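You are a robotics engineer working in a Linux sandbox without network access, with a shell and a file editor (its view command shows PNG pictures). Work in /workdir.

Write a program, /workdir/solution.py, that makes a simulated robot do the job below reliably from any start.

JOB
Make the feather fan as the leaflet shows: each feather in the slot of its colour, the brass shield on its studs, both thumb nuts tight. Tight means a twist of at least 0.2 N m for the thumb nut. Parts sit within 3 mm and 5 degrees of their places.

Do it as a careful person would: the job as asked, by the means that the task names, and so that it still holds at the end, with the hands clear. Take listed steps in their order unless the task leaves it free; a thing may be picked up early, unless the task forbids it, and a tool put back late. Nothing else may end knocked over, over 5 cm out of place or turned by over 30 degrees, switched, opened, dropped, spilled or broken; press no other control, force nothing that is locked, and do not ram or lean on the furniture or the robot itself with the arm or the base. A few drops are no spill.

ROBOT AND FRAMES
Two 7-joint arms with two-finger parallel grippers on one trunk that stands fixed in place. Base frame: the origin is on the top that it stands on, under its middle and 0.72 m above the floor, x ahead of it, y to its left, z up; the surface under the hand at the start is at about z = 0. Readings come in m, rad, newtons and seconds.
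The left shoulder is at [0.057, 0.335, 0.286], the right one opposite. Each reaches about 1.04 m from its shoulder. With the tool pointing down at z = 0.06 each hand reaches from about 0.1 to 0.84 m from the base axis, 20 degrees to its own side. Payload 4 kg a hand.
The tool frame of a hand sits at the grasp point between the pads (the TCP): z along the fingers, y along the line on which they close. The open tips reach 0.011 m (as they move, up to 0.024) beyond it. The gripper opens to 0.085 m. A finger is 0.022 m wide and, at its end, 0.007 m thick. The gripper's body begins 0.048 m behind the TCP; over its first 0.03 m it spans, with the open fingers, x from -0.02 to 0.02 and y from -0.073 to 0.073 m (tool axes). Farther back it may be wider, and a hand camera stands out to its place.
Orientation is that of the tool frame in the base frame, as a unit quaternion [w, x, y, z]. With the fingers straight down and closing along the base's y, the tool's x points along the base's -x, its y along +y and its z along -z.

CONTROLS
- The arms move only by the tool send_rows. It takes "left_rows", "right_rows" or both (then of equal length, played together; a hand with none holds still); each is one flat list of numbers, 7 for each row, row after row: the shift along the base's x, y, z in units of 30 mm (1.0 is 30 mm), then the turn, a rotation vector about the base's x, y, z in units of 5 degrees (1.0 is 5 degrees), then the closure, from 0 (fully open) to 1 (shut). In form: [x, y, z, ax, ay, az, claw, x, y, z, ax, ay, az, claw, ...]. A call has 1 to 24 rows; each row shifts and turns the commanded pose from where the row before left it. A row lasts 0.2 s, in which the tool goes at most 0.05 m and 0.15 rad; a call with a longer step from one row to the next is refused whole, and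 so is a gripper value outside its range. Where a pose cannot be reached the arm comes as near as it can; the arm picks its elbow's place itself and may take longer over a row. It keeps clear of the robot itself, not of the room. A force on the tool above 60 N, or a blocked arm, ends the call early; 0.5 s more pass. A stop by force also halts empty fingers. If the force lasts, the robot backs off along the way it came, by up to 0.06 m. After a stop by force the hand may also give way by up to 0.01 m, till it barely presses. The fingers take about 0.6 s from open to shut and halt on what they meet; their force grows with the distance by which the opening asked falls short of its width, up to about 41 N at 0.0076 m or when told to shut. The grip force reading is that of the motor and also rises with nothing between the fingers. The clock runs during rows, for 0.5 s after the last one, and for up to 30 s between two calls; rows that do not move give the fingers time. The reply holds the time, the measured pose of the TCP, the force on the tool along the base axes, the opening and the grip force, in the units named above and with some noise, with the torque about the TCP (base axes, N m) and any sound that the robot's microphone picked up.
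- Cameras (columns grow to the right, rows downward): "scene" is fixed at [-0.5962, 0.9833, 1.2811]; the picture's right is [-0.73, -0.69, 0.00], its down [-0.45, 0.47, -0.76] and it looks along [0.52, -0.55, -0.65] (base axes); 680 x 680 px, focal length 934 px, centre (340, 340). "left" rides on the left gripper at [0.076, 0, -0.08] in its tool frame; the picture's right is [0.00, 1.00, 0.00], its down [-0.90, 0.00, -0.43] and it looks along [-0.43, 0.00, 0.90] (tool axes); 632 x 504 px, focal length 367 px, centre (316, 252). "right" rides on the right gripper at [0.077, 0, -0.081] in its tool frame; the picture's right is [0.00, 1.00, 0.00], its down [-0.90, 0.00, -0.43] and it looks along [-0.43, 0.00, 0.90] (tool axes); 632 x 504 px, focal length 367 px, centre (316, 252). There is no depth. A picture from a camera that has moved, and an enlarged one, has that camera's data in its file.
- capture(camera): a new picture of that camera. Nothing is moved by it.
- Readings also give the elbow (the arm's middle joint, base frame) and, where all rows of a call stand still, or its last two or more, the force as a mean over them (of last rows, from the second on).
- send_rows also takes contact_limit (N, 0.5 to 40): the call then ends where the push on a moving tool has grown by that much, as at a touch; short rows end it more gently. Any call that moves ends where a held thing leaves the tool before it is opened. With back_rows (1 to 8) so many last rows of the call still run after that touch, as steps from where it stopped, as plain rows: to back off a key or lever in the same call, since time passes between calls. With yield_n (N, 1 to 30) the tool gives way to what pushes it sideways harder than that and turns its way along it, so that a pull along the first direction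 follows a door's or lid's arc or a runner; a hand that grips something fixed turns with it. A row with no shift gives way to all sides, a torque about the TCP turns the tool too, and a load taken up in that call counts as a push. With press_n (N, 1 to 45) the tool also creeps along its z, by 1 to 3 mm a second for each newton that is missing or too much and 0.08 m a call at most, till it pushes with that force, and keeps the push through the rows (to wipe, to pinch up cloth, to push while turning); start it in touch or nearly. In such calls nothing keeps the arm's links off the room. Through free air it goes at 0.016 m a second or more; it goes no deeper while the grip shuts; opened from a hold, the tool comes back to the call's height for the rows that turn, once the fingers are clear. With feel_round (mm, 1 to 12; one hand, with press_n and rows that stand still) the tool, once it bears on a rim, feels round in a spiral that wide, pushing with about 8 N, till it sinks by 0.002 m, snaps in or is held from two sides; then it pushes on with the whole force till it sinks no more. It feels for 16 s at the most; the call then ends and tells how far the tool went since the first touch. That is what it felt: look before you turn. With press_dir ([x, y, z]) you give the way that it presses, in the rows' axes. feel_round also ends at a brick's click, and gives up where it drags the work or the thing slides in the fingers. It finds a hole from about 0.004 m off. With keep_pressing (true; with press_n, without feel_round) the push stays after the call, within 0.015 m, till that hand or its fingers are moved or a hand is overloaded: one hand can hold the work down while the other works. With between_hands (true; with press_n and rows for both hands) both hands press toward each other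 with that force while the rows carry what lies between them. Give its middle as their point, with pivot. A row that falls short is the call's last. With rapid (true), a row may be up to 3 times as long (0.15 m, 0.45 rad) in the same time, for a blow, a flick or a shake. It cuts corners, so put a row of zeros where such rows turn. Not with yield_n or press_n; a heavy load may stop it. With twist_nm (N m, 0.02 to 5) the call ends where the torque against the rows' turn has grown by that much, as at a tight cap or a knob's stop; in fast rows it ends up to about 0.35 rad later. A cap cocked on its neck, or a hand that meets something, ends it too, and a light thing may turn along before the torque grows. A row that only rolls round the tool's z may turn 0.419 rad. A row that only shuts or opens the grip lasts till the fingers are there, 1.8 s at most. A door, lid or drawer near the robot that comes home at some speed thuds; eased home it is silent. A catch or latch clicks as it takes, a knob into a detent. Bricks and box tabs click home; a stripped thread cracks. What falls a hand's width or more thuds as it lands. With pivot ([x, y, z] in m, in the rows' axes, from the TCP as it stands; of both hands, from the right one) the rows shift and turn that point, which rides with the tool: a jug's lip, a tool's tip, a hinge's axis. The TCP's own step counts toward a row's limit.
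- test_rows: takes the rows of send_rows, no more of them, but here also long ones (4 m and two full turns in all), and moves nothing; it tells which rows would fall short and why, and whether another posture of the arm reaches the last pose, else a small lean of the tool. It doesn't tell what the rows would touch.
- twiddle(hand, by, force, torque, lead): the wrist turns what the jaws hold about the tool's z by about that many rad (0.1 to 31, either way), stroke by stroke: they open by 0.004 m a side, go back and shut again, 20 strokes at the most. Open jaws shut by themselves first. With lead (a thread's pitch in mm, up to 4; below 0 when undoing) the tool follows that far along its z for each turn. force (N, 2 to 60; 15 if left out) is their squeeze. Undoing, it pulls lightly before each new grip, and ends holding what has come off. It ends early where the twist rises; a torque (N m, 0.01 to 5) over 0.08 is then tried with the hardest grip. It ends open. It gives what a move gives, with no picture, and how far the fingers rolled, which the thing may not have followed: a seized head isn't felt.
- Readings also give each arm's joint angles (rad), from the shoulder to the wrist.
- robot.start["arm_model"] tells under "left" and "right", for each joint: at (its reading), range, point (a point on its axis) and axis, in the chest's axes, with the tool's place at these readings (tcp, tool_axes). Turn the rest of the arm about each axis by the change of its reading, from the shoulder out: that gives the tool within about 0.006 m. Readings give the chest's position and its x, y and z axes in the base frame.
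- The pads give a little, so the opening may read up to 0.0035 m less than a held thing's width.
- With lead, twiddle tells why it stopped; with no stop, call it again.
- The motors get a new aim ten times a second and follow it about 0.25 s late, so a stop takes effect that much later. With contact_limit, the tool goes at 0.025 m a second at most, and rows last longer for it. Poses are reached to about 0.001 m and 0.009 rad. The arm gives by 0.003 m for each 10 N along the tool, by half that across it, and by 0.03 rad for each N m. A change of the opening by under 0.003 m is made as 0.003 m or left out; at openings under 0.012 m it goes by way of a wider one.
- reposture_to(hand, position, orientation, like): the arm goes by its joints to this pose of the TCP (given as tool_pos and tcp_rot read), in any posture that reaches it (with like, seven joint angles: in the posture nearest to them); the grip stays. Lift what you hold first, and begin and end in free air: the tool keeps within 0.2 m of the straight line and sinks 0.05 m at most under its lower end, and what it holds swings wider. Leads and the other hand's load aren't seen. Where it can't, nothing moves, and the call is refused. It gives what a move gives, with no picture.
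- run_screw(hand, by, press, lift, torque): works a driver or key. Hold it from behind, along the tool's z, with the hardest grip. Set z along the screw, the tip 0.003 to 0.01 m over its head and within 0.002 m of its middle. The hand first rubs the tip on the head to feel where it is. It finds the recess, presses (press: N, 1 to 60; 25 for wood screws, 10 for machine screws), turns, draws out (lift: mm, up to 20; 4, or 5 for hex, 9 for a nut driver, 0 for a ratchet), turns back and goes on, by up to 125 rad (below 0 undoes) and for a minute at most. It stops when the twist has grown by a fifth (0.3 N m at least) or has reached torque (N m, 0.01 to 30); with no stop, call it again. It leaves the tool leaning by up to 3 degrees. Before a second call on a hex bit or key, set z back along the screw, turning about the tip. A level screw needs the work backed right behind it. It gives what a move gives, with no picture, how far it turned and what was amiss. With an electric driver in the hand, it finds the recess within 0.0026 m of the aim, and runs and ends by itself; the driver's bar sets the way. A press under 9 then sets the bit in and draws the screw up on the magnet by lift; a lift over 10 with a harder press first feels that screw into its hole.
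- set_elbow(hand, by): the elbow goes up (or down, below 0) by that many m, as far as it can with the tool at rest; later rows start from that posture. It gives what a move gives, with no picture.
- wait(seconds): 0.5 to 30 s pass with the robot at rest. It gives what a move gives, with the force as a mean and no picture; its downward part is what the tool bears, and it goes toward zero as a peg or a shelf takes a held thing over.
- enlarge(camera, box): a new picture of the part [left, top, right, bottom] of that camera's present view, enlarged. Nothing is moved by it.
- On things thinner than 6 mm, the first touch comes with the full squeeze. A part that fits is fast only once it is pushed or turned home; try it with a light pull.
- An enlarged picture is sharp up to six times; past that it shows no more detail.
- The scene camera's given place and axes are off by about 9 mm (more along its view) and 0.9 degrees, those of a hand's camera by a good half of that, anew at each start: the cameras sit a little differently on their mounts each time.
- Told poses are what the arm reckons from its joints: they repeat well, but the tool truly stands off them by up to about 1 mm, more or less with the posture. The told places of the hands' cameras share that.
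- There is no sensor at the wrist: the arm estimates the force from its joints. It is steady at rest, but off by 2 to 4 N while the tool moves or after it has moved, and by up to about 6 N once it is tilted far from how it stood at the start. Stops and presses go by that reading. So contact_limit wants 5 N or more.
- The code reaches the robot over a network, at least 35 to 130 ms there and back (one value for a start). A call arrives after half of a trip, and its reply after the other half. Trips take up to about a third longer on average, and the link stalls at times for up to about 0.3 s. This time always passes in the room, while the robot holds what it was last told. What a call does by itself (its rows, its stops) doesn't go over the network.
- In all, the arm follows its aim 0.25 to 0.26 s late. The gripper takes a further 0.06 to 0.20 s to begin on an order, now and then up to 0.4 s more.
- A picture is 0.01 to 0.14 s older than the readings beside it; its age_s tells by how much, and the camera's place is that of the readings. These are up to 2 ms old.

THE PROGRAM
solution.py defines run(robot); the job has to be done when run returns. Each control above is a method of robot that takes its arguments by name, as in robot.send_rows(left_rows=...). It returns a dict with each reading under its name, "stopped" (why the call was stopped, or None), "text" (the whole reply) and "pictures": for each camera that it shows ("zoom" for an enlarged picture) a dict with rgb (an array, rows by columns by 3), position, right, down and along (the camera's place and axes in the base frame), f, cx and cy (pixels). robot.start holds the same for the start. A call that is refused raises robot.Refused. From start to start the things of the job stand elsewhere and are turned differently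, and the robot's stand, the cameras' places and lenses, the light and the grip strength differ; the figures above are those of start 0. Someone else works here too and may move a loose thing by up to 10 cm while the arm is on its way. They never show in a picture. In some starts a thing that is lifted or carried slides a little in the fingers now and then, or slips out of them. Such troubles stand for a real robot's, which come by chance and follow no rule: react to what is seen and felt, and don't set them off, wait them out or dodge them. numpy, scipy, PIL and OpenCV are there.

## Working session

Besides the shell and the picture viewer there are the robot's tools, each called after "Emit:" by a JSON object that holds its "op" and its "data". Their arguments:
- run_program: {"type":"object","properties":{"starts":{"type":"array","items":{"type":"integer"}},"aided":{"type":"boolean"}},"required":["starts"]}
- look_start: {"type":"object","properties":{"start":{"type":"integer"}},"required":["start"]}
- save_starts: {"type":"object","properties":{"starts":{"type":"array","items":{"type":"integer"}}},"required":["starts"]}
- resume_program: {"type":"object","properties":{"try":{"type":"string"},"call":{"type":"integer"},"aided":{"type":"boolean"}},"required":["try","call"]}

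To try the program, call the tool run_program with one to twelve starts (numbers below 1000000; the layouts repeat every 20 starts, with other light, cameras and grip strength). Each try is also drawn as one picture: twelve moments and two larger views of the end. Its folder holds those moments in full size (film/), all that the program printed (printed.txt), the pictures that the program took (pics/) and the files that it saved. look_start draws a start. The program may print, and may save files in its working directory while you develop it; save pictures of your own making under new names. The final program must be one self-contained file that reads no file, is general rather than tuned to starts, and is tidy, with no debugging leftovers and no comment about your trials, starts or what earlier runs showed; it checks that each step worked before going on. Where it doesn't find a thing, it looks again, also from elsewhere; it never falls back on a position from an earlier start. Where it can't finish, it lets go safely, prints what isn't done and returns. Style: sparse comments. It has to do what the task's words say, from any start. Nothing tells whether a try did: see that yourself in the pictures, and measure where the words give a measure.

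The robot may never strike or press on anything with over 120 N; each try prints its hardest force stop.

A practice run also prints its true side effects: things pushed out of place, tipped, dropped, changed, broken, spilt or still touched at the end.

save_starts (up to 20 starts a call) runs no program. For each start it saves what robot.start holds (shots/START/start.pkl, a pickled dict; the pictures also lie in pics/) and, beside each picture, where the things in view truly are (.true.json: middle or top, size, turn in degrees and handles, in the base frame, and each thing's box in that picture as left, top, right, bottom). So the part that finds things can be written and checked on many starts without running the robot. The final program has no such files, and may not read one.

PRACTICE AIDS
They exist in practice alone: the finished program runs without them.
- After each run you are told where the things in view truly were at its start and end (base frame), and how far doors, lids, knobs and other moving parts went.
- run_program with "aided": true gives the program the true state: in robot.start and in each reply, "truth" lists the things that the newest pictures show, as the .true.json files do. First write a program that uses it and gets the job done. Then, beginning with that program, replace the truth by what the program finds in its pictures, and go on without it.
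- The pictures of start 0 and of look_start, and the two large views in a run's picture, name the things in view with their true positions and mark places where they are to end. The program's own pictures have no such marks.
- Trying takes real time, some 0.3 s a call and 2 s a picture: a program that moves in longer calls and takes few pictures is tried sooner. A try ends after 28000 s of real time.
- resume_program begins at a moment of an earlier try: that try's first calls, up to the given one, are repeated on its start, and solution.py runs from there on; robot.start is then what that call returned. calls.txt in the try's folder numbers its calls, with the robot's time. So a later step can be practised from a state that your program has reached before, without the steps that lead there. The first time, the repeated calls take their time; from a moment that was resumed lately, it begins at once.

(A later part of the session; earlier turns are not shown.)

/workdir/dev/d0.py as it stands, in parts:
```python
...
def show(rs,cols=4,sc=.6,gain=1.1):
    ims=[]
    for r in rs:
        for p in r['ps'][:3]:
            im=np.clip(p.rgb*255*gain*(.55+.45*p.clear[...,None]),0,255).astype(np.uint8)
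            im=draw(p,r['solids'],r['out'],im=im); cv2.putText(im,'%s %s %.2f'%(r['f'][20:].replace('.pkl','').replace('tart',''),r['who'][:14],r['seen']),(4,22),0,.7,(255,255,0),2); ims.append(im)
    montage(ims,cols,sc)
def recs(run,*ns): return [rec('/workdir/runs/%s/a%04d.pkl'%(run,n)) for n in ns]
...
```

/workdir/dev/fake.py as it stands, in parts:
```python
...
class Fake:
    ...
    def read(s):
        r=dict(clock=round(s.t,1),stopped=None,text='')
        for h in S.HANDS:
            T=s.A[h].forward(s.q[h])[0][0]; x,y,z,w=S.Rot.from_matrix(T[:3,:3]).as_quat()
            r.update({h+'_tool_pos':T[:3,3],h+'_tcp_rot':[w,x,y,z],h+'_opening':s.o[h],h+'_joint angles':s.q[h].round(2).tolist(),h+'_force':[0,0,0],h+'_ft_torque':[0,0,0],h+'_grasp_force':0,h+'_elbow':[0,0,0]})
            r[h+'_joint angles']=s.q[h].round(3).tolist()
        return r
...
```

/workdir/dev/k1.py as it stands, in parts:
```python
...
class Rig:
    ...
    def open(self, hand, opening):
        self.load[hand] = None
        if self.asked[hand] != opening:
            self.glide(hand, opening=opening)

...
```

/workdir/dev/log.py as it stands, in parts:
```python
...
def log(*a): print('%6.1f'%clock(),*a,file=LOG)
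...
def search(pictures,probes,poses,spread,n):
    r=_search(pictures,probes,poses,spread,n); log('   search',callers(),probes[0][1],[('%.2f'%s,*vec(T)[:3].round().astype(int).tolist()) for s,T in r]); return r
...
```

View /workdir/pics/m.png

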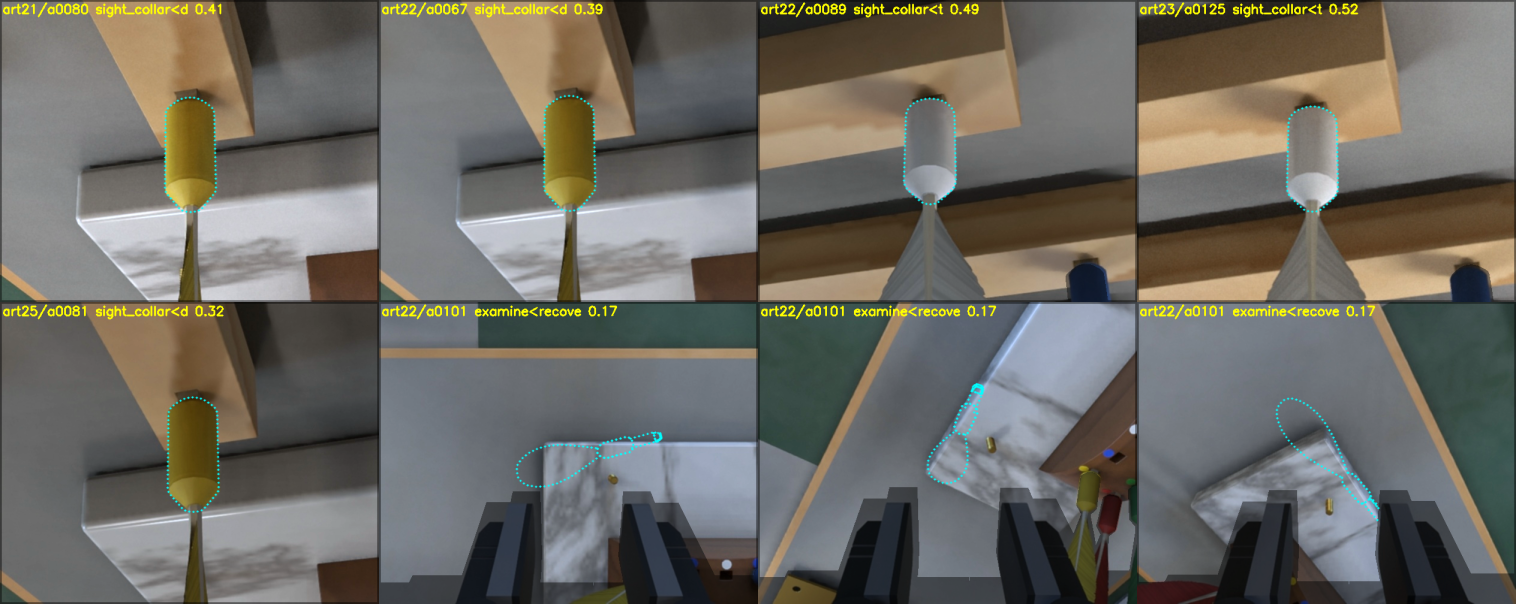

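```bash
cd /workdir/dev; sed -e 's/  */ /g' ../runs/019_start24/log.txt | awk '$1>472 && $1<556' | sed -e 's/stopped in row/row/; s/(.*hand).*F /F /' | cut -c1-130; for s in 21 22 23 24 25; do echo $s $(awk '/##/{if(n)printf "%s ", k; n=1;k=0} /sight_socket/{k++} END{print k}' ../runs/019_start$s/log.txt); done
```

```text
 474.2 IN u=-0.4
 478.5 align 116 sight_collar<deliver 0.69 [-0.5 -0.1 -1.3 -0. -0. 0. ]
 478.5 share 1.00 blue
 478.5 DONE true-est [-0.4 4.8 -0.6] yaw -90.0 tilt 20
 478.5 ## yellow [299.0, -297.0] -> -32 left (-15, 25) call 249 real 852
 498.1 align 117 sight_collar<transfer 0.29 [ 2. 0.1 -0. 0. 0. 0. ]
 498.1 share 0.93 yellow
 501.7 seized left (-16, 25) 0.012 26.0
 504.9 route left 1 0.28 m 0.5 rad x 0.26-0.29 z<0.18 q6 1.0 1.3
 507.2 align 118 refit<insert 0.09 [-0.8 -0. -0.7 -0.1 -1. 0. ]
 507.2 align 119 refit<insert 0.09 [-0.8 -0. -0.7 -0.1 -1. 0. ]
 507.2 align 120 refit<insert 0.11 [-1.4 -0.1 -0.9 -0.1 -1.4 0. ]
 507.2 align 121 refit<insert 0.12 [-0.6 0.5 -0.4 -0.2 -0.5 0.1]
 507.2 align 122 refit<insert 0.20 [ 0.8 0.8 0.4 -0.3 -0.4 0.1]
 507.2 align 123 refit<insert 0.23 [ 0.5 0.8 0.7 -0.2 0.2 0.1]
 507.2 align 124 refit<insert 0.21 [ 0.6 0.8 0.6 -0.1 -0. 0.1]
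 507.2 align 125 refit<insert 0.21 [-2.3 0.7 -1.1 -0.2 -3.6 0.1]
 507.2 align 126 refit<insert 0.24 [-2.1 0.7 -1.3 -0.4 -3.8 0.2]
 507.2 align 127 refit<insert 0.21 [-2.6 0.7 -0.8 -0.1 -3. 0.1]
 509.4 align 128 refit<insert 0.23 [ 0.6 0.3 0.2 -0.1 -1.7 0.1]
 509.4 align 129 sight_socket<insert 0.35 [0.5 1. 0.2 0. 0. 0. ]
 509.4 held true-est [ 9.2 -2.9 -0.9] yaw -73.0 tilt 41 o 0.0115
 510.4 stop {'contact_limit': 6} row 9 F [-2.3, 0.1, 3.8] o 0.0115
 512.9 align 130 insert<deliver 0.22 [-1.1 0.3 -0.1 0. -1.6 0. ]
 514.5 align 131 refit<insert 0.23 [ 0.5 0.1 -0.5 0. -1. 0. ]
 514.5 align 132 sight_socket<insert 0.32 [0.2 0.7 0.2 0. 0. 0. ]
 514.5 held true-est [13.9 -3.6 -3.5] yaw -74.0 tilt 42 o 0.0115
 515.5 stop {'contact_limit': 6} row 8 F [-0.8, 0.2, 1.3] o 0.0115
 517.6 align 133 insert<deliver 0.24 [-0.3 -0.4 -0. 0.3 0.6 -0. ]
 519.2 align 134 refit<insert 0.24 [ 0.3 -0. 0.2 -0.4 0.2 0.1]
 519.2 align 135 sight_socket<insert 0.33 [0.3 0.4 0.3 0. 0. 0. ]
 519.2 held true-est [13. -2.2 -3.8] yaw -74.0 tilt 41 o 0.0115
 520.3 stop {'contact_limit': 6} row 7 F [-3.9, -0.3, 3.2] o 0.0115
 522.3 align 136 insert<deliver 0.28 [-0.5 0.5 0.2 0.8 0.8 -0.1]
 524.0 align 137 refit<insert 0.26 [-0.1 -0.4 -0. -0.4 1. 0.1]
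 524.0 align 138 sight_socket<insert 0.32 [0.4 0.7 0. 0. 0. 0. ]
 524.0 held true-est [12.8 -1.4 -3.4] yaw -73.0 tilt 39 o 0.0115
 525.0 stop {'contact_limit': 6} row 7 F [-3.0, -1.1, 4.1] o 0.0115
 527.1 align 139 insert<deliver 0.26 [ 0.1 0.4 0.3 0.5 1.5 -0.1]
 528.7 align 140 refit<insert 0.29 [ 0.4 -0.1 -1.1 -0.2 2.6 0.2]
 528.7 align 141 sight_socket<insert 0.33 [0.2 0.8 0.4 0. 0. 0. ]
 528.7 held true-est [11.7 -0.5 -3.2] yaw -73.0 tilt 37 o 0.0115
 529.7 stop {'contact_limit': 6} row 5 F [-1.8, 0.0, 3.3] o 0.0115
 531.4 align 142 insert<deliver 0.28 [ 0.7 -0.3 0.4 0.3 2.1 -0.2]
 533.0 align 143 refit<insert 0.29 [ 0.2 0.3 -1. -0. 2.9 0.1]
 533.0 align 144 sight_socket<insert 0.34 [0.3 0.7 0.5 0. 0. 0. ]
 533.0 held true-est [ 7.7 0.2 -3.2] yaw -73.0 tilt 34 o 0.0115
 534.0 stop {'contact_limit': 6} row 6 F [-3.1, 0.4, 2.2] o 0.0115
 535.9 align 145 insert<deliver 0.28 [ 0.2 0.2 0.2 -0.2 3.2 -0. ]
 537.5 align 146 refit<insert 0.29 [ 0.3 -0.3 -0.6 0.1 1.3 0.1]
 537.5 align 147 sight_socket<insert 0.31 [-0. 0.7 0.2 0. 0. 0. ]
 537.5 held true-est [ 4.2 -0.4 -1.3] yaw -72.0 tilt 32 o 0.0115
 538.5 stop {'contact_limit': 6} row 7 F [-2.9, -2.7, 3.3] o 0.0115
 540.5 align 148 insert<deliver 0.29 [ 0.4 0.2 0.3 0.1 2. -0.1]
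 542.1 align 149 refit<insert 0.29 [-0.3 -0.5 -0.1 0.2 -0.1 -0.1]
 542.1 align 150 sight_socket<insert 0.32 [0.2 0.6 0.3 0. 0. 0. ]
 542.1 held true-est [ 2.1 -0.3 -0.4] yaw -72.0 tilt 32 o 0.0115
 543.1 stop {'contact_limit': 6} row 8 F [-3.8, -1.2, 1.7] o 0.0115
 545.2 align 151 insert<deliver 0.30 [-0.6 0.5 0.3 0.2 0.5 -0.2]
 546.8 align 152 refit<insert 0.29 [-0.2 -0.2 -1.8 0. 5. 0.1]
 546.8 align 153 sight_socket<insert 0.33 [-0.1 0.8 0.3 0. 0. 0. ]
 546.8 held true-est [ 2. -0.1 -1.8] yaw -71.0 tilt 32 o 0.0115
 547.8 stop {'contact_limit': 6} row 6 F [-3.1, -0.1, 3.3] o 0.0115
 549.7 align 154 insert<deliver 0.25 [ 1.6 0.2 0.6 0.1 1.5 -0.2]
 550.6 MISHAP insert the yellow feather does not go in [0.0115, 0.0155]
 552.5 # let_go call 325 real 1017
 552.5 # set_down call 325 real 1017
 552.5 route left 3 0.49 m 3.3 rad x 0.22-0.31 z<0.22 q6 1.2 -1.1
21 1 2 1 5 1 2 2 1 1 1 1 2 1 1 1
22 2 1 2 1 1 2 1 1 1 1 1 0
23 1 1 1 1 1 1 1 1 1 1 1 0
24 1 1 1 1 1 1 3 1 1 1 28 0
25 1 1 1 1 1 1 1 2 1 1 1 1 1
```

```bash
cd /workdir/dev; cat > c14.py <<'E'
exec(open('d0.py').read())
rs=recs('019_start24',117,118,126,128,129,140,146,152)
show(rs,4,.7)
E
python c14.py; sed -e 's/  */ /g' ../runs/019_start24/log.txt | awk '$1>552 && $1<1292' | sed -e 's/stopped in row/row/; s/(.*hand).*F /F /' | grep -v -E "refit|insert<|sight_socket|stop " | cut -c1-130 | awk '!/held/ || (c++%5==0)' | head -90
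```

```text
 552.5 # let_go call 325 real 1017
 552.5 # set_down call 325 real 1017
 552.5 route left 3 0.49 m 3.3 rad x 0.22-0.31 z<0.22 q6 1.2 -1.1
 588.0 # follow_foot call 331 real 1088
 605.8 search find_foot<sight_dots green [('0.19', 334, 82, 3)]
 605.8 # fill call 335 real 1108
 605.8 # recover call 335 real 1108
 613.9 search find_standing<recover yellow [('0.49', 228, -122, 32), ('0.44', 200, -124, 32), ('0.43', 238, -277, 32), ('0.37', 23
 613.9 search find_feather<recover yellow [('1.18', 291, -125, 20), ('0.86', 288, -124, 20)]
 628.9 search examine<recover yellow [('1.18', 292, -125, 19)]
 628.9 align 155 examine<recover 0.50 [ 1. 0.5 1.1 -0.3 -2.4 -4.2]
 628.9 align 156 examine<recover 0.50 [-0. 0. 0. -0. -0.1 -0.3]
 628.9 examined [ 291. -125.3 16.8 -130.9 0.1 123.4] true-est [ 0.2 -1.2 0.6] yaw 90.0 tilt 93
 628.9 # pick_up call 347 real 1139
 655.9 align 157 pick_up<recover 0.56 [-0. -0.5 0.1 -0.3 0.1 -0. ]
 662.2 seized left (180, 38) 0.012 25.6
 664.6 route left 3 0.75 m 2.3 rad x 0.26-0.43 z<0.33 q6 -1.4 -1.6
 698.5 held true-est [ 0.4 0.5 -1.5] yaw 97.0 tilt 1 o 0.012
 720.4 held true-est [ 6.9 1.1 -1.5] yaw 96.0 tilt 11 o 0.012
 738.1 MISHAP insert the yellow feather does not go in [0.012, 0.0155]
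 740.1 # let_go call 425 real 1383
 740.1 # set_down call 425 real 1383
 740.1 route left 3 0.61 m 2.2 rad x 0.17-0.33 z<0.21 q6 -1.7 -1.0
 774.1 # follow_foot call 431 real 1464
 791.1 search find_foot<sight_dots green [('0.18', 336, 82, 0)]
 791.1 # fill call 435 real 1486
 791.1 # recover call 435 real 1486
 799.2 search find_standing<recover yellow [('0.49', 225, -114, 32), ('0.45', 198, -115, 32), ('0.44', 234, -329, 32), ('0.40', 20
 799.2 search find_feather<recover yellow [('1.18', 288, -118, 19), ('0.92', 285, -118, 18)]
 814.3 search examine<recover yellow [('1.18', 289, -119, 20)]
 814.3 align 195 examine<recover 0.49 [ 1.4 -0.1 1.3 -0. -3.3 0.7]
 814.3 align 196 examine<recover 0.49 [-0.1 0. 0. 0. -0.1 0.2]
 814.3 examined [ 288.1 -118.4 16.9 -130.2 2. 122.8] true-est [ 0.3 -1.1 0.7] yaw 89.0 tilt 93
 814.3 # pick_up call 447 real 1519
 838.9 align 197 pick_up<recover 0.56 [ 0.5 -0.5 0. -0.2 -0. -0.1]
 845.3 seized left (180, 45) 0.012 26.5
 847.6 route left 4 0.67 m 3.1 rad x 0.22-0.36 z<0.23 q6 -1.0 1.6
 870.5 REFUSED reposture_to it found no way there; nothing moved [0.24, 0.19, 0.01, 2.05, -0.41, 1.19, 0.09] [1.4, 0.14, -0.15, 2.
 887.3 held true-est [ 1.7 1.2 -0.9] yaw 96.0 tilt 4 o 0.012
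 909.2 held true-est [ 3.1 0.9 -1.2] yaw 96.0 tilt 8 o 0.012
 922.2 MISHAP insert the yellow feather does not go in [0.012, 0.0155]
 924.2 # let_go call 527 real 1751
 924.2 # set_down call 527 real 1751
 924.2 route left 3 0.62 m 2.4 rad x 0.27-0.32 z<0.29 q6 1.7 0.4
 961.0 # follow_foot call 533 real 1829
 977.1 search find_foot<sight_dots green [('0.19', 334, 82, 3)]
 977.1 # fill call 537 real 1847
 977.1 # recover call 537 real 1847
 985.2 search find_standing<recover yellow [('0.51', 229, -116, 32), ('0.44', 202, -112, 32), ('0.43', 233, -325, 32), ('0.41', 20
 985.2 search find_feather<recover yellow [('1.18', 289, -127, 19), ('0.95', 285, -127, 19)]
1000.6 search examine<recover yellow [('1.18', 291, -127, 18)]
1000.6 align 235 examine<recover 0.45 [ 0.3 0. 2.4 -0.4 -1.7 -5.3]
1000.6 align 236 examine<recover 0.46 [ 0. -0. 0. 0. -0. -0.4]
1000.6 examined [ 289.1 -127. 16.8 -126.2 9. 119.2] true-est [ 0.3 -1.3 0.4] yaw 82.0 tilt 93
1000.6 # pick_up call 549 real 1881
1023.5 align 237 pick_up<recover 0.55 [ 0.5 -0.5 0. -0.2 0. 0.2]
1029.9 seized left (180, 45) 0.012 25.5
1032.3 route left 4 0.79 m 2.9 rad x 0.26-0.46 z<0.28 q6 -1.2 1.6
1055.1 MISHAP go the part slipped in the left hand [0.0, 0.0155]
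1055.1 # let_go call 559 real 1969
1056.0 # follow_foot call 560 real 1971
1071.3 search find_foot<sight_dots green [('0.20', 335, 83, 2)]
1071.3 # fill call 564 real 1988
1071.3 # recover call 564 real 1988
1079.5 search find_standing<recover yellow [('0.47', 268, -179, 32), ('0.45', 279, -168, 32), ('0.38', 312, -135, 32), ('0.38', 23
1079.5 search find_feather<recover yellow [('1.18', 337, -130, 18), ('0.91', 336, -130, 19)]
1099.1 search examine<recover yellow [('1.12', 339, -128, 19)]
1099.1 align 238 examine<recover 0.46 [ 0.2 -0. 2.2 -0.2 -1.4 -6.1]
1099.1 align 239 examine<recover 0.46 [ 0. 0. 0.1 0. -0.1 -0.2]
1099.1 examined [ 337.1 -129.6 17.6 109.3 37. -103. ] true-est [ 1. -0.3 -0.4] yaw 128.0 tilt 93
1099.1 # pick_up call 576 real 2023
1116.8 align 240 pick_up<recover 0.51 [ 1.1 0.4 -0.2 -0.2 0.3 -0.2]
1123.1 seized left (1, 60) 0.012 25.9
1125.5 # let_go call 585 real 2057
1125.5 # set_down call 585 real 2057
1125.5 route left 1 0.06 m 0.5 rad x 0.27-0.32 z<0.13 q6 1.4 0.9
1137.4 # recover call 589 real 2079
1159.3 search find_standing<recover yellow [('0.49', 228, -114, 32), ('0.45', 200, -116, 32), ('0.41', 234, -340, 32), ('0.39', 23
1159.3 search find_feather<recover yellow [('1.18', 288, -114, 19), ('0.89', 288, -114, 16)]
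1174.4 search examine<recover yellow [('1.18', 291, -115, 18)]
1174.4 align 241 examine<recover 0.48 [ 0. -0.1 2. -0.2 -1. 2.8]
1174.4 align 242 examine<recover 0.48 [ 0.1 -0. -0. -0. -0. 0.1]
1174.4 examined [ 289.4 -115. 16.8 130.7 0.9 -123.4] true-est [ 0.3 -1.5 -0. ] yaw 91.0 tilt 93
1174.4 # pick_up call 603 real 2125
1202.1 align 243 pick_up<recover 0.57 [ 0.1 -0.4 0.3 -0.2 0.2 0.3]
1208.3 seized left (-180, 38) 0.012 26.3
1210.7 route left 3 0.71 m 2.4 rad x 0.24-0.39 z<0.33 q6 -1.4 -1.6
1254.6 IN u=0.2
1258.7 align 256 sight_collar<deliver 0.27 [-0.1 -0.6 -0.7 0. 0. 0. ]
1258.7 share 0.44 yellow
```

View /workdir/pics/m.png

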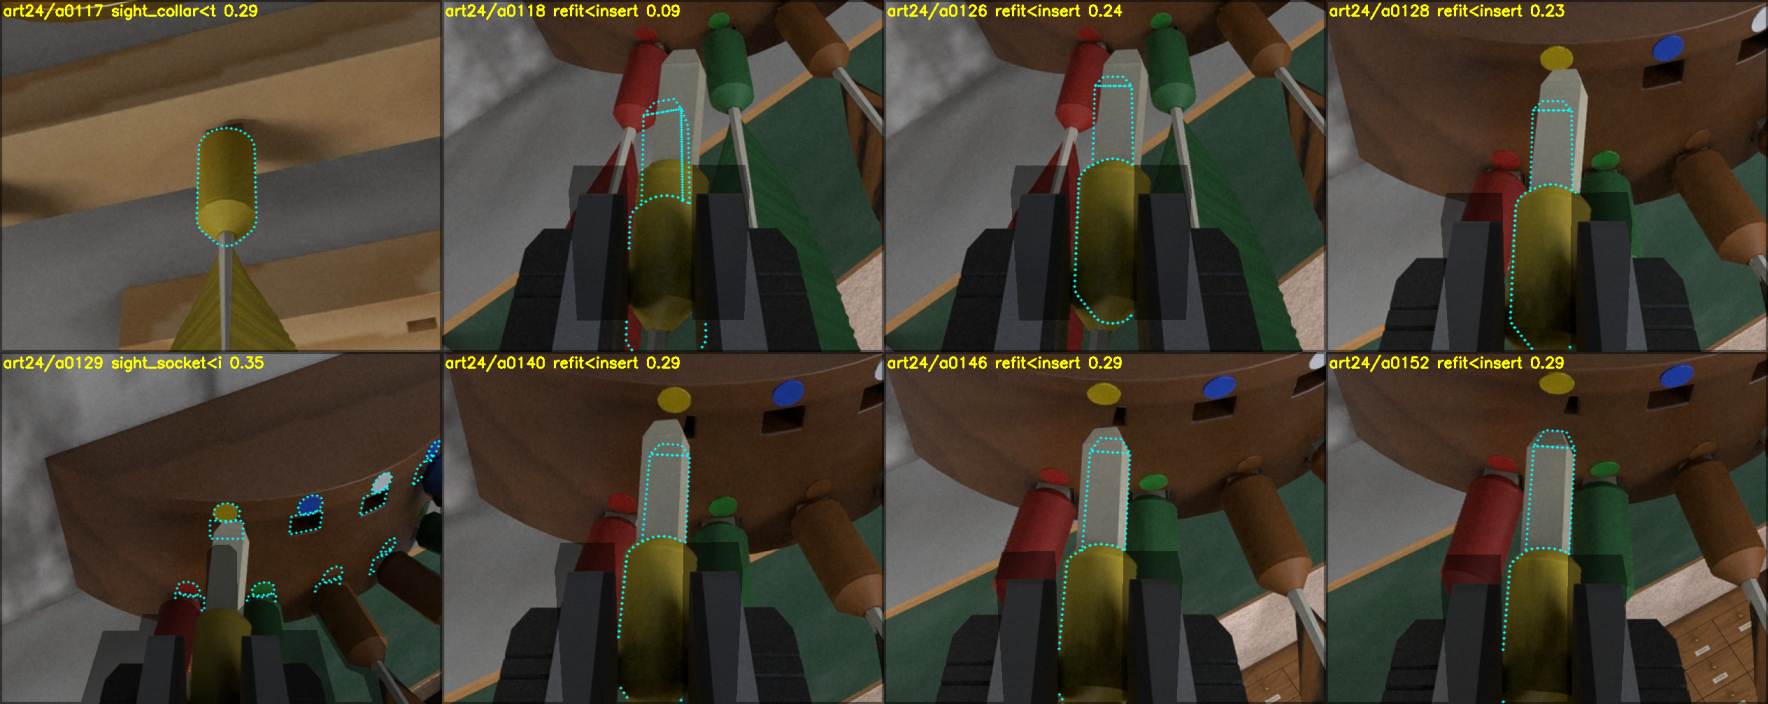

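```bash
cd /workdir/dev; sed -e 's/  */ /g' ../runs/019_start24/log.txt | awk '($1>690 && $1<716) || ($1>1240 && $1<1256)' | sed -e 's/stopped in row/row/; s/(.*hand).*F /F /' | cut -c1-130;  cat > c14.py <<'E'
exec(open('d0.py').read())
rs=recs('019_start24',157,158,168,169,170,171,172,173)
show(rs,4,.7)
E
python c14.py
```

```text
 696.1 align 158 refit<insert 0.24 [-0.9 0.4 -0.6 -0.2 0.4 0.1]
 696.1 align 159 refit<insert 0.24 [-0.9 0.4 -0.6 -0.2 0.4 0.1]
 696.1 align 160 refit<insert 0.24 [-0.4 -0.1 -1.3 -0. 1.4 -0.1]
 696.1 align 161 refit<insert 0.19 [-1.3 0.9 -0. -0.1 0.2 0.1]
 696.1 align 162 refit<insert 0.14 [-0.1 0.7 -0.1 0.1 0.9 -0.1]
 696.1 align 163 refit<insert 0.16 [ 0. -0.2 -0.2 -0.1 -0.2 0.1]
 696.1 align 164 refit<insert 0.14 [ 0. 1. -0.3 -0.1 0.9 0.1]
 696.1 align 165 refit<insert 0.13 [ 0.4 0.8 0.3 0.2 0.7 -0.2]
 696.1 align 166 refit<insert 0.12 [ 0.5 -0.1 0.3 -0.1 1.6 0.1]
 696.1 align 167 refit<insert 0.12 [ 0.2 0.9 0.6 0.2 0.4 -0.1]
 698.5 align 168 refit<insert 0.23 [ 0.5 0.2 -1. -0.3 1.4 0.1]
 698.5 align 169 sight_socket<insert 0.43 [-0.5 -0.2 0.4 0. 0. 0. ]
 698.5 held true-est [ 0.4 0.5 -1.5] yaw 97.0 tilt 1 o 0.012
 699.5 stop {'contact_limit': 6} row 5 F [0.2, -0.4, 2.4] o 0.012
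 701.1 align 170 insert<deliver 0.19 [-1.2 0. -0.2 0. 0.2 -0. ]
 702.8 align 171 refit<insert 0.24 [-1.3 -0. -1.2 -0. 1.3 -0. ]
 702.8 align 172 sight_socket<insert 0.44 [-0.5 -0.2 0.5 0. 0. 0. ]
 702.8 held true-est [ 0.1 -0. -1.6] yaw 96.0 tilt 3 o 0.012
 703.7 stop {'contact_limit': 6} row 5 F [-0.3, -0.9, 3.0] o 0.012
 705.4 align 173 insert<deliver 0.18 [ 1.5 -0.1 0.6 -0.1 2. 0.2]
 707.0 align 174 refit<insert 0.21 [ 0.3 0.4 -0.3 -0.2 0.9 0.2]
 707.0 align 175 sight_socket<insert 0.46 [-0.3 -0.4 0.4 0. 0. 0. ]
 707.0 held true-est [ 3.1 1.2 -1.6] yaw 96.0 tilt 6 o 0.012
 708.0 stop {'contact_limit': 6} row 6 F [0.9, 0.5, 0.1] o 0.012
 709.7 align 176 insert<deliver 0.17 [ 0.5 -0.3 0.3 0. 1.5 0. ]
 711.3 align 177 refit<insert 0.21 [ 0.2 0.1 -0.3 -0.1 1.2 0. ]
 711.3 align 178 sight_socket<insert 0.47 [-0.1 -0.2 0.4 0. 0. 0. ]
 711.3 held true-est [ 5.5 1.3 -1. ] yaw 96.0 tilt 8 o 0.012
 712.4 stop {'contact_limit': 6} row 6 F [-1.5, 0.6, 2.5] o 0.012
 714.2 align 179 insert<deliver 0.20 [-1. -0.4 0.1 0.1 2.1 -0. ]
 715.8 align 180 refit<insert 0.22 [ 0.8 0.6 0.2 -0.1 0.1 0. ]
 715.8 align 181 sight_socket<insert 0.49 [ 0.1 -0.5 0.6 0. 0. 0. ]
 715.8 held true-est [ 6.9 1.4 -0.3] yaw 96.0 tilt 11 o 0.012
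1247.0 align 244 refit<insert 0.30 [-0.5 1. -0.6 -0.2 0.6 0.2]
1247.0 align 245 refit<insert 0.30 [-0.5 1. -0.6 -0.2 0.6 0.2]
1247.0 align 246 refit<insert 0.23 [ 0.1 0.3 -2. -0.4 2.7 0.2]
1247.0 align 247 refit<insert 0.18 [-0.9 0.9 0.2 0.1 -0.8 -0. ]
1247.0 align 248 refit<insert 0.18 [ 0.2 1. -0. -0.2 -0.3 0.2]
1247.0 align 249 refit<insert 0.15 [ 1.1 0.4 -1. -0.2 2. 0. ]
1247.0 align 250 refit<insert 0.13 [-0.3 0.9 0.6 0.1 -0.3 -0.1]
1247.0 align 251 refit<insert 0.14 [ 0.2 1.1 -0.3 -0.1 0.5 0.1]
1247.0 align 252 refit<insert 0.11 [ 0.6 0.5 -0.3 -0.1 2. 0.1]
1247.0 align 253 refit<insert 0.13 [-0.2 0.9 0.3 0.1 0.6 -0.1]
1249.4 align 254 refit<insert 0.19 [-0.5 0.2 0.4 0.3 0.5 -0.3]
1249.4 align 255 sight_socket<insert 0.43 [-0.8 0.4 0.3 0. 0. 0. ]
1249.4 held true-est [ 1.6 1.2 -0.7] yaw 87.0 tilt 1 o 0.012
1252.5 stop {'contact_limit': 7} row 6 F [1.0, -1.2, 1.9] o 0.012
1254.6 IN u=0.2
```

View /workdir/pics/m.png

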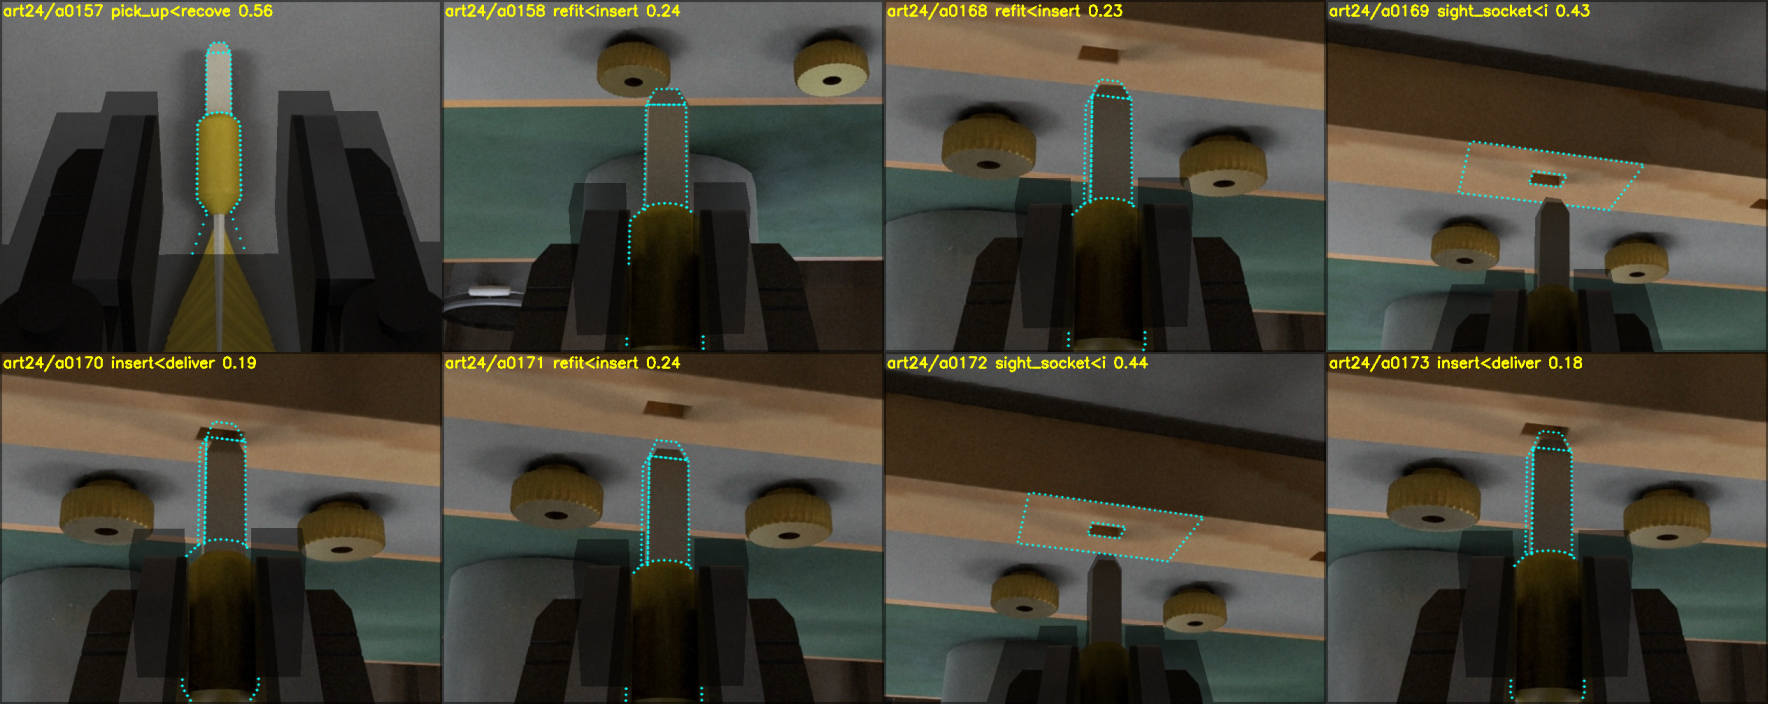

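```bash
cd /workdir/dev; python - <<'E'
import re
for s in (21,22,23,24,25):
    L=[re.sub(' +',' ',l.strip()) for l in open('../runs/019_start%d/log.txt'%s)]
    blocks=[]
    for l in L:
        if '##' in l or ' # ' in l: blocks.append([])
        if blocks: blocks[-1].append(l)
    for b in blocks:
        n=sum('sight_socket' in l for l in b)
        if 1<n<8:
            print(s,b[0][:60])
            out=[]
            for l in b:
                if 'held' in l: out.append('\n    '+l.split('true-est ')[1])
                elif ' stop ' in l: out.append('| lim%s row%s'%(re.search(r": (\d+)}",l)[1],re.search(r'row (\d+)',l)[1]))
                elif 'insert<deliver' in l: out.append('| contact '+l.split('deliver ')[1])
                elif 'IN u' in l: out.append('| '+l.split(' ',1)[1])
            print('    refits',[l.split('insert ')[1][:4] for l in b if 'refit' in l][:3],*out)
E
cat c11.py | head -40
```

```text
21 174.5 ## green [378.0, 358.0] -> -24 left (-165, 30) call 60
    refits ['0.45', '0.36', '0.37'] 
    [ 0.4 -0.2 -0.6] yaw -91.0 tilt 24 o 0.0115 | lim6 row6 | contact 0.34 [ 1.6 0.1 0.5 -0.2 1.6 -0.3] 
    [ 3.7 1.7 -0.6] yaw -90.0 tilt 23 o 0.0115 | IN u=-0.9
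21 244.4 ## brown [297.0, 262.0] -> 8 left (-165, 35) call 107 
    refits ['0.49', '0.42', '0.41'] 
    [-1.4 0.1 -2.1] yaw -91.0 tilt 8 o 0.0115 | lim6 row4 | contact 0.35 [ 1.4 -0.1 0.7 -0.1 2.7 -0.1] 
    [ 2.2 1.3 -1.1] yaw -90.0 tilt 9 o 0.0115 | lim6 row6 | contact 0.38 [ 0.3 -0.2 0.7 0. 0.8 -0. ] 
    [ 1.8 1. -1.4] yaw -90.0 tilt 9 o 0.0115 | lim6 row7 | contact 0.39 [ 0.5 -0.2 0.7 0. 0.5 -0. ] 
    [ 2.9 1.3 -0.5] yaw -90.0 tilt 9 o 0.0115 | lim6 row7 | contact 0.38 [ 0.6 -0.4 0.7 0. 1. 0.1] 
    [ 3.7 1.3 -0.4] yaw -90.0 tilt 10 o 0.0115 | IN u=-0.7
21 318.6 ## red [300.0, 327.0] -> 40 left (-165, 30) call 172 r
    refits ['0.33', '0.33', '0.31'] 
    [ 0.8 0.4 -0.9] yaw -91.0 tilt 39 o 0.0115 | lim6 row5 | contact 0.40 [ 0.9 0.1 0.8 -0.1 1.7 -0.4] 
    [ 1.7 0.4 -1.4] yaw -91.0 tilt 41 o 0.0115 | IN u=-0.8
21 349.9 ## yellow [375.0, -265.0] -> [300.0, 265.0] left (-105
    refits ['0.43', '0.33', '0.34'] 
    [ 0.1 0.4 -1.8] yaw -90.0 tilt 1 o 0.0115 | lim6 row7 | contact 0.23 [-0.1 0.1 -0.1 -0. 0.8 -0.2] 
    [ 0.5 2.1 -1.1] yaw -89.0 tilt 1 o 0.0115 | IN u=-0.1
21 629.4 ## white [378.0, -327.0] -> [380.0, -264.0] right (165
    refits ['0.37', '0.37', '0.27'] 
    [-0.8 0.1 -1.4] yaw -90.0 tilt 1 o 0.0119 | lim7 row6 
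    [-1.5 0.2 -1.6] yaw -90.0 tilt 3 o 0.0119 | lim7 row6 | IN u=0.6
22 97.7 ## red [298.0, 390.0] -> -40 left (-75, 42) call 36 rea
    refits ['0.57', '0.58', '0.51'] 
    [-0.3 1. -1.4] yaw -90.0 tilt 39 o 0.0116 | lim6 row9 | contact 0.36 [-2. -0.3 -0.8 -0.1 -0. 0.1] 
    [ 1.1 -3.4 -2.4] yaw -90.0 tilt 39 o 0.0116 | lim7 row6 | IN u=0.5
22 220.2 ## brown [379.0, 293.0] -> -8 left (-165, 30) call 89 
    refits ['0.47', '0.40', '0.41'] 
    [ 1.7 0.5 -1.9] yaw -91.0 tilt 8 o 0.0116 | lim6 row6 | contact 0.38 [ 1.3 -0.1 0.3 -0.2 1.4 -0.1] 
    [ 3.9 1.3 -1.5] yaw -90.0 tilt 7 o 0.0116 | IN u=-1.4
22 305.7 ## red [299.0, 327.0] -> 40 left (-165, 30) call 151 r
    refits ['0.48', '0.45', '0.46'] 
    [ 0.8 1. -1.4] yaw -91.0 tilt 40 o 0.0116 | lim6 row5 | contact 0.43 [ 1.4 -0.3 0.3 -0.3 2.8 -0. ] 
    [ 4.3 2.5 -0.1] yaw -91.0 tilt 42 o 0.0116 | IN u=-1.3
24 297.2 ## yellow [377.0, -266.0] -> [300.0, 264.0] left (-105
    refits ['0.26', '0.26', '0.16'] 
    [-0.2 0.3 -0.6] yaw -90.0 tilt 1 o 0.0115 | lim6 row5 | contact 0.27 [0.6 0.4 0.4 0.2 0.6 0.2] 
    [ 0.1 0.2 -1. ] yaw -91.0 tilt 1 o 0.0115 | lim6 row5 | contact 0.26 [ 1.3 0. 0.4 -0. 1.7 0.3] 
    [ 0.1 3.2 -0.9] yaw -91.0 tilt 2 o 0.0115 | lim7 row6 | IN u=-0.2
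25 358.2 ## blue [300.0, -234.0] -> -16 left (-15, 30) call 174
    refits ['0.65', '0.63', '0.63'] 
    [ 2.8 -1. -2. ] yaw -90.0 tilt 16 o 0.0115 | lim6 row8 | contact 0.58 [0.3 0.6 0.6 0.6 1.1 0. ] 
    [ 2.2 -1.1 -1.7] yaw -90.0 tilt 16 o 0.0115 | lim7 row6 | IN u=0.1
from d0 import *
M=load('mounts.pkl'); ims=[]; cols=['brown','green','green','brown','red','red']
for d in files('017_*')[int(sys.argv[1]):int(sys.argv[2])]:
    k=d.replace('017','016')
    if (k,'left') not in M: continue
    for n,(a,b) in enumerate(zip(sorted(glob.glob(d+'/shot_*lying.pkl')),sorted(glob.glob(d+'/shot_*lying_r.pkl')))):
        ps=[pic(a,M[k,'left']),pic(b,M[k,'right'])]; c=cols[n]; t=time.time()
        res=find_feather(ps,[(.1,-.4),(.55,.2)],c); t=time.time()-t
        ts={tuple(x['centre']) for p in ps for x in p.s['truth'] if x['name']==c+' feather' and x['tilt']>20}
        out=[]
        for s,F in res:
            m=apply(F,[0,0,(LENGTH[c]-TANG)/2]); e=min([norm(m-x) for x in ts]+[.999]); out.append('%.2f/%d'%(s,e*1000))
        print(d[-7:],c,len(ts),out,'%.1f'%t)
        im=None
        for s,F in res[:1+(n in(2,3,5))]: im=draw(ps[0],[VANE[c],COLLAR[c]],F,im=im,gain=1.1)
        if n in (3,5): ims.append(im)
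montage(ims,4,.65)
```

```bash
cd /workdir/dev; cat > st.py <<'E'
import re,sys,glob,numpy as np
np.set_printoptions(precision=1,suppress=True,linewidth=200)
V=lambda l:np.array([float(v) for v in re.search(r'\[([^\]]*)\]',l)[1].split()])
rows=[]
for f in sorted(glob.glob('../runs/%s_*/log.txt'%sys.argv[1])):
    L=[re.sub(' +',' ',l.strip()) for l in open(f)]; blocks=[]
    for l in L:
        if '##' in l or ' # ' in l: blocks.append([])
        if blocks: blocks[-1].append(l)
    for b in blocks:
        if '##' not in b[0] or not any('held' in l for l in b): continue
        i=[k for k,l in enumerate(b) if 'held' in l][0]; rf=[l for l in b[:i] if 'refit' in l]
        if len(rf)!=2: continue
        g=re.search(r'(left|right) \(([^)]*)\)',b[0]); c=V(rf[0])+V(rf[1]); so=V([l for l in b if 'sight_socket' in l][0])
        rows.append((g[1][0]+g[2],'rack' if '-> [' in b[0] else 'arch',f[-10:-8],c[[0,2,4]],so[:3],V(b[i]),sum('held' in l for l in b)))
for r in sorted(rows,key=lambda r:r[:3]): print(*r)
E
python st.py 019
```

```text
l-105, 42 arch 21 [-0.5 -1.4  2.7] [-0.5  1.2  0.2] [ 0.4  2.3 -1. ] 1
l-105, 42 arch 22 [-0.7 -1.2  1.9] [-0.   0.2  0.8] [ 0.8  3.2 -1.6] 1
l-105, 42 arch 23 [-0.6 -1.   0.9] [-1.7 -0.1  0.2] [ 1.4  1.7 -0.9] 1
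l-105, 42 rack 21 [-0.7 -0.9  0.6] [-0.6 -0.5  0.8] [ 0.1  0.4 -1.8] 2
l-105, 42 rack 21 [2.8 1.6 0.5] [-1.5  0.4  0.5] [ 0.6 -1.  -1.4] 1
l-105, 42 rack 22 [-0.5 -0.6  1.2] [ 0.3 -0.4  0.6] [ 0.1  1.9 -1.2] 1
l-105, 42 rack 25 [-0.1 -0.9  1.1] [0.2 0.7 0.4] [-0.6  0.3 -1.1] 1
l-15, 22 arch 22 [-1.  -0.7  1.9] [ 0.1 -0.4  0.5] [-0.5  0.2 -0.8] 1
l-15, 25 arch 25 [ 0.5 -1.9 -0.2] [-0.5  0.5  0.2] [ 1.9 -0.8 -1. ] 1
l-15, 30 arch 25 [ 0.5 -2.2 -0.1] [-1.2  0.6  0.5] [ 2.8 -1.  -2. ] 2
l-15, 30 arch 25 [ 1.  -1.6  1. ] [-1.2  0.9  0.1] [ 4.4 -1.6 -1.9] 1
l-165, 30 arch 21 [-0.6 -1.1  1. ] [-0.8  0.5  0.4] [ 0.4 -0.2 -0.6] 2
l-165, 30 arch 21 [-0.6 -1.3  0. ] [-1.1  0.5  0.3] [-0.7 -0.2 -1.8] 1
l-165, 30 arch 22 [-0.5 -1.3  1. ] [-1.4  0.2  0.5] [ 1.7  0.5 -1.9] 2
l-165, 30 arch 22 [-0.1 -1.3  0.6] [-1.3 -0.3  0.5] [ 0.8  1.  -1.4] 2
l-165, 30 arch 23 [ 0.5 -0.2 -0.1] [-2.6  0.4  0.3] [ 1.  -0.3 -0.7] 1
l-165, 30 arch 23 [-0.3 -0.8  0.5] [-1.6  0.9  0.9] [ 1.5  0.3 -0.3] 1
l-165, 30 arch 24 [-0.2 -1.2  0.5] [-1.3  0.8  0.6] [-0.1  0.2 -1.1] 1
l-165, 30 arch 25 [-0.3 -0.5  1.3] [ 0.1 -0.3  0.5] [ 0.7  0.2 -1.1] 1
l-165, 30 arch 25 [1.4 1.5 0.6] [ 0.  -0.1  0.6] [-0.2 -0.1 -0.8] 1
l-165, 30 arch 25 [-0.2 -1.3  0.5] [-0.2 -0.2  0.5] [-0.6  0.6 -1.3] 1
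l-165, 30 arch 25 [-0.3 -0.6  1.2] [-0.5 -0.2  0.5] [-0.3  0.8 -1.1] 1
l-165, 30 rack 21 [-0.6 -1.1  0.4] [-0.8 -0.5  0.3] [-0.4  0.1 -1.9] 1
l-165, 30 rack 22 [-1.  -2.3  0.7] [-0.4 -0.4  0.5] [ 0.3  1.  -2.1] 1
l-165, 30 rack 23 [-0.8  0.4  0.6] [ 0.  -0.4  0.1] [ 1.8  0.5 -0.4] 1
l-165, 30 rack 24 [-0.3 -0.6  0.9] [-0.  -0.3  0.2] [-0.1  1.3 -0.8] 1
l-165, 35 arch 21 [-0.1 -2.1  0.6] [-1.4  0.9  0.2] [-1.4  0.1 -2.1] 5
l-165, 35 arch 22 [-0.2 -1.5  0.2] [-1.3 -0.2  0.4] [-0.2  1.3 -1. ] 1
l-45, 35 arch 21 [ 0.1 -0.9  2.2] [-0.7 -0.5  0.6] [ 2.2 -1.3 -1.8] 1
l-75, 42 arch 21 [-0.1 -1.9  1.2] [-0.7 -0.5  0.2] [ 0.4 -0.4 -1.7] 1
l-75, 42 arch 22 [ 0.1 -1.7  1.6] [-0.2 -0.9  0.3] [-0.3  1.  -1.4] 2
l-75, 42 arch 24 [-0.5 -1.1  1.4] [1.  0.5 0.3] [-1.   1.9 -0.6] 1
l-75, 42 rack 25 [ 0.1 -1.2  0.9] [0.2 1.  0.3] [-0.3 -0.1 -0.5] 1
l15, 25 arch 21 [ 0.  -2.4  1.1] [-1.  -0.5  0.8] [ 2.   1.  -2.6] 1
r15, 25 arch 21 [-0.9 -3.6  0.9] [-0.  -0.2  0.9] [ 0.6  1.3 -2.2] 1
r15, 25 arch 22 [-0.3 -1.4  0.1] [-0.3 -0.1  0.8] [ 1.1  0.6 -1.9] 1
r15, 25 arch 23 [ 0.2 -2.   2.8] [ 0.3  0.3 -0.3] [ 0.2  0.2 -1.5] 1
r15, 25 arch 24 [-0.6 -1.3  0.6] [0.2 0.3 0.4] [-0.6  1.5 -1.3] 1
r15, 25 arch 25 [ 0.5 -2.   3.8] [ 0.2 -0.3  0.5] [ 0.9  1.7 -1.7] 1
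r15, 35 arch 21 [ 0.1 -3.5 -0.7] [-0.7 -1.3  0.4] [ 2.4  0.9 -2. ] 1
r45, 35 arch 21 [ 0.7 -1.   1.2] [ 0.1 -0.2  0.5] [-0.1  1.6 -1.3] 1
r45, 35 arch 22 [-0.2 -1.2  0.1] [-0.1  0.   0.7] [ 0.7  1.6 -1.9] 1
r45, 35 arch 24 [ 0.3 -0.5  0.1] [-0.2  0.4  0.4] [-0.4  0.7 -0.3] 1
r45, 35 arch 25 [ 0.3 -1.7  4.2] [0.7 0.3 0.3] [ 1.1  2.2 -1.7] 1
```

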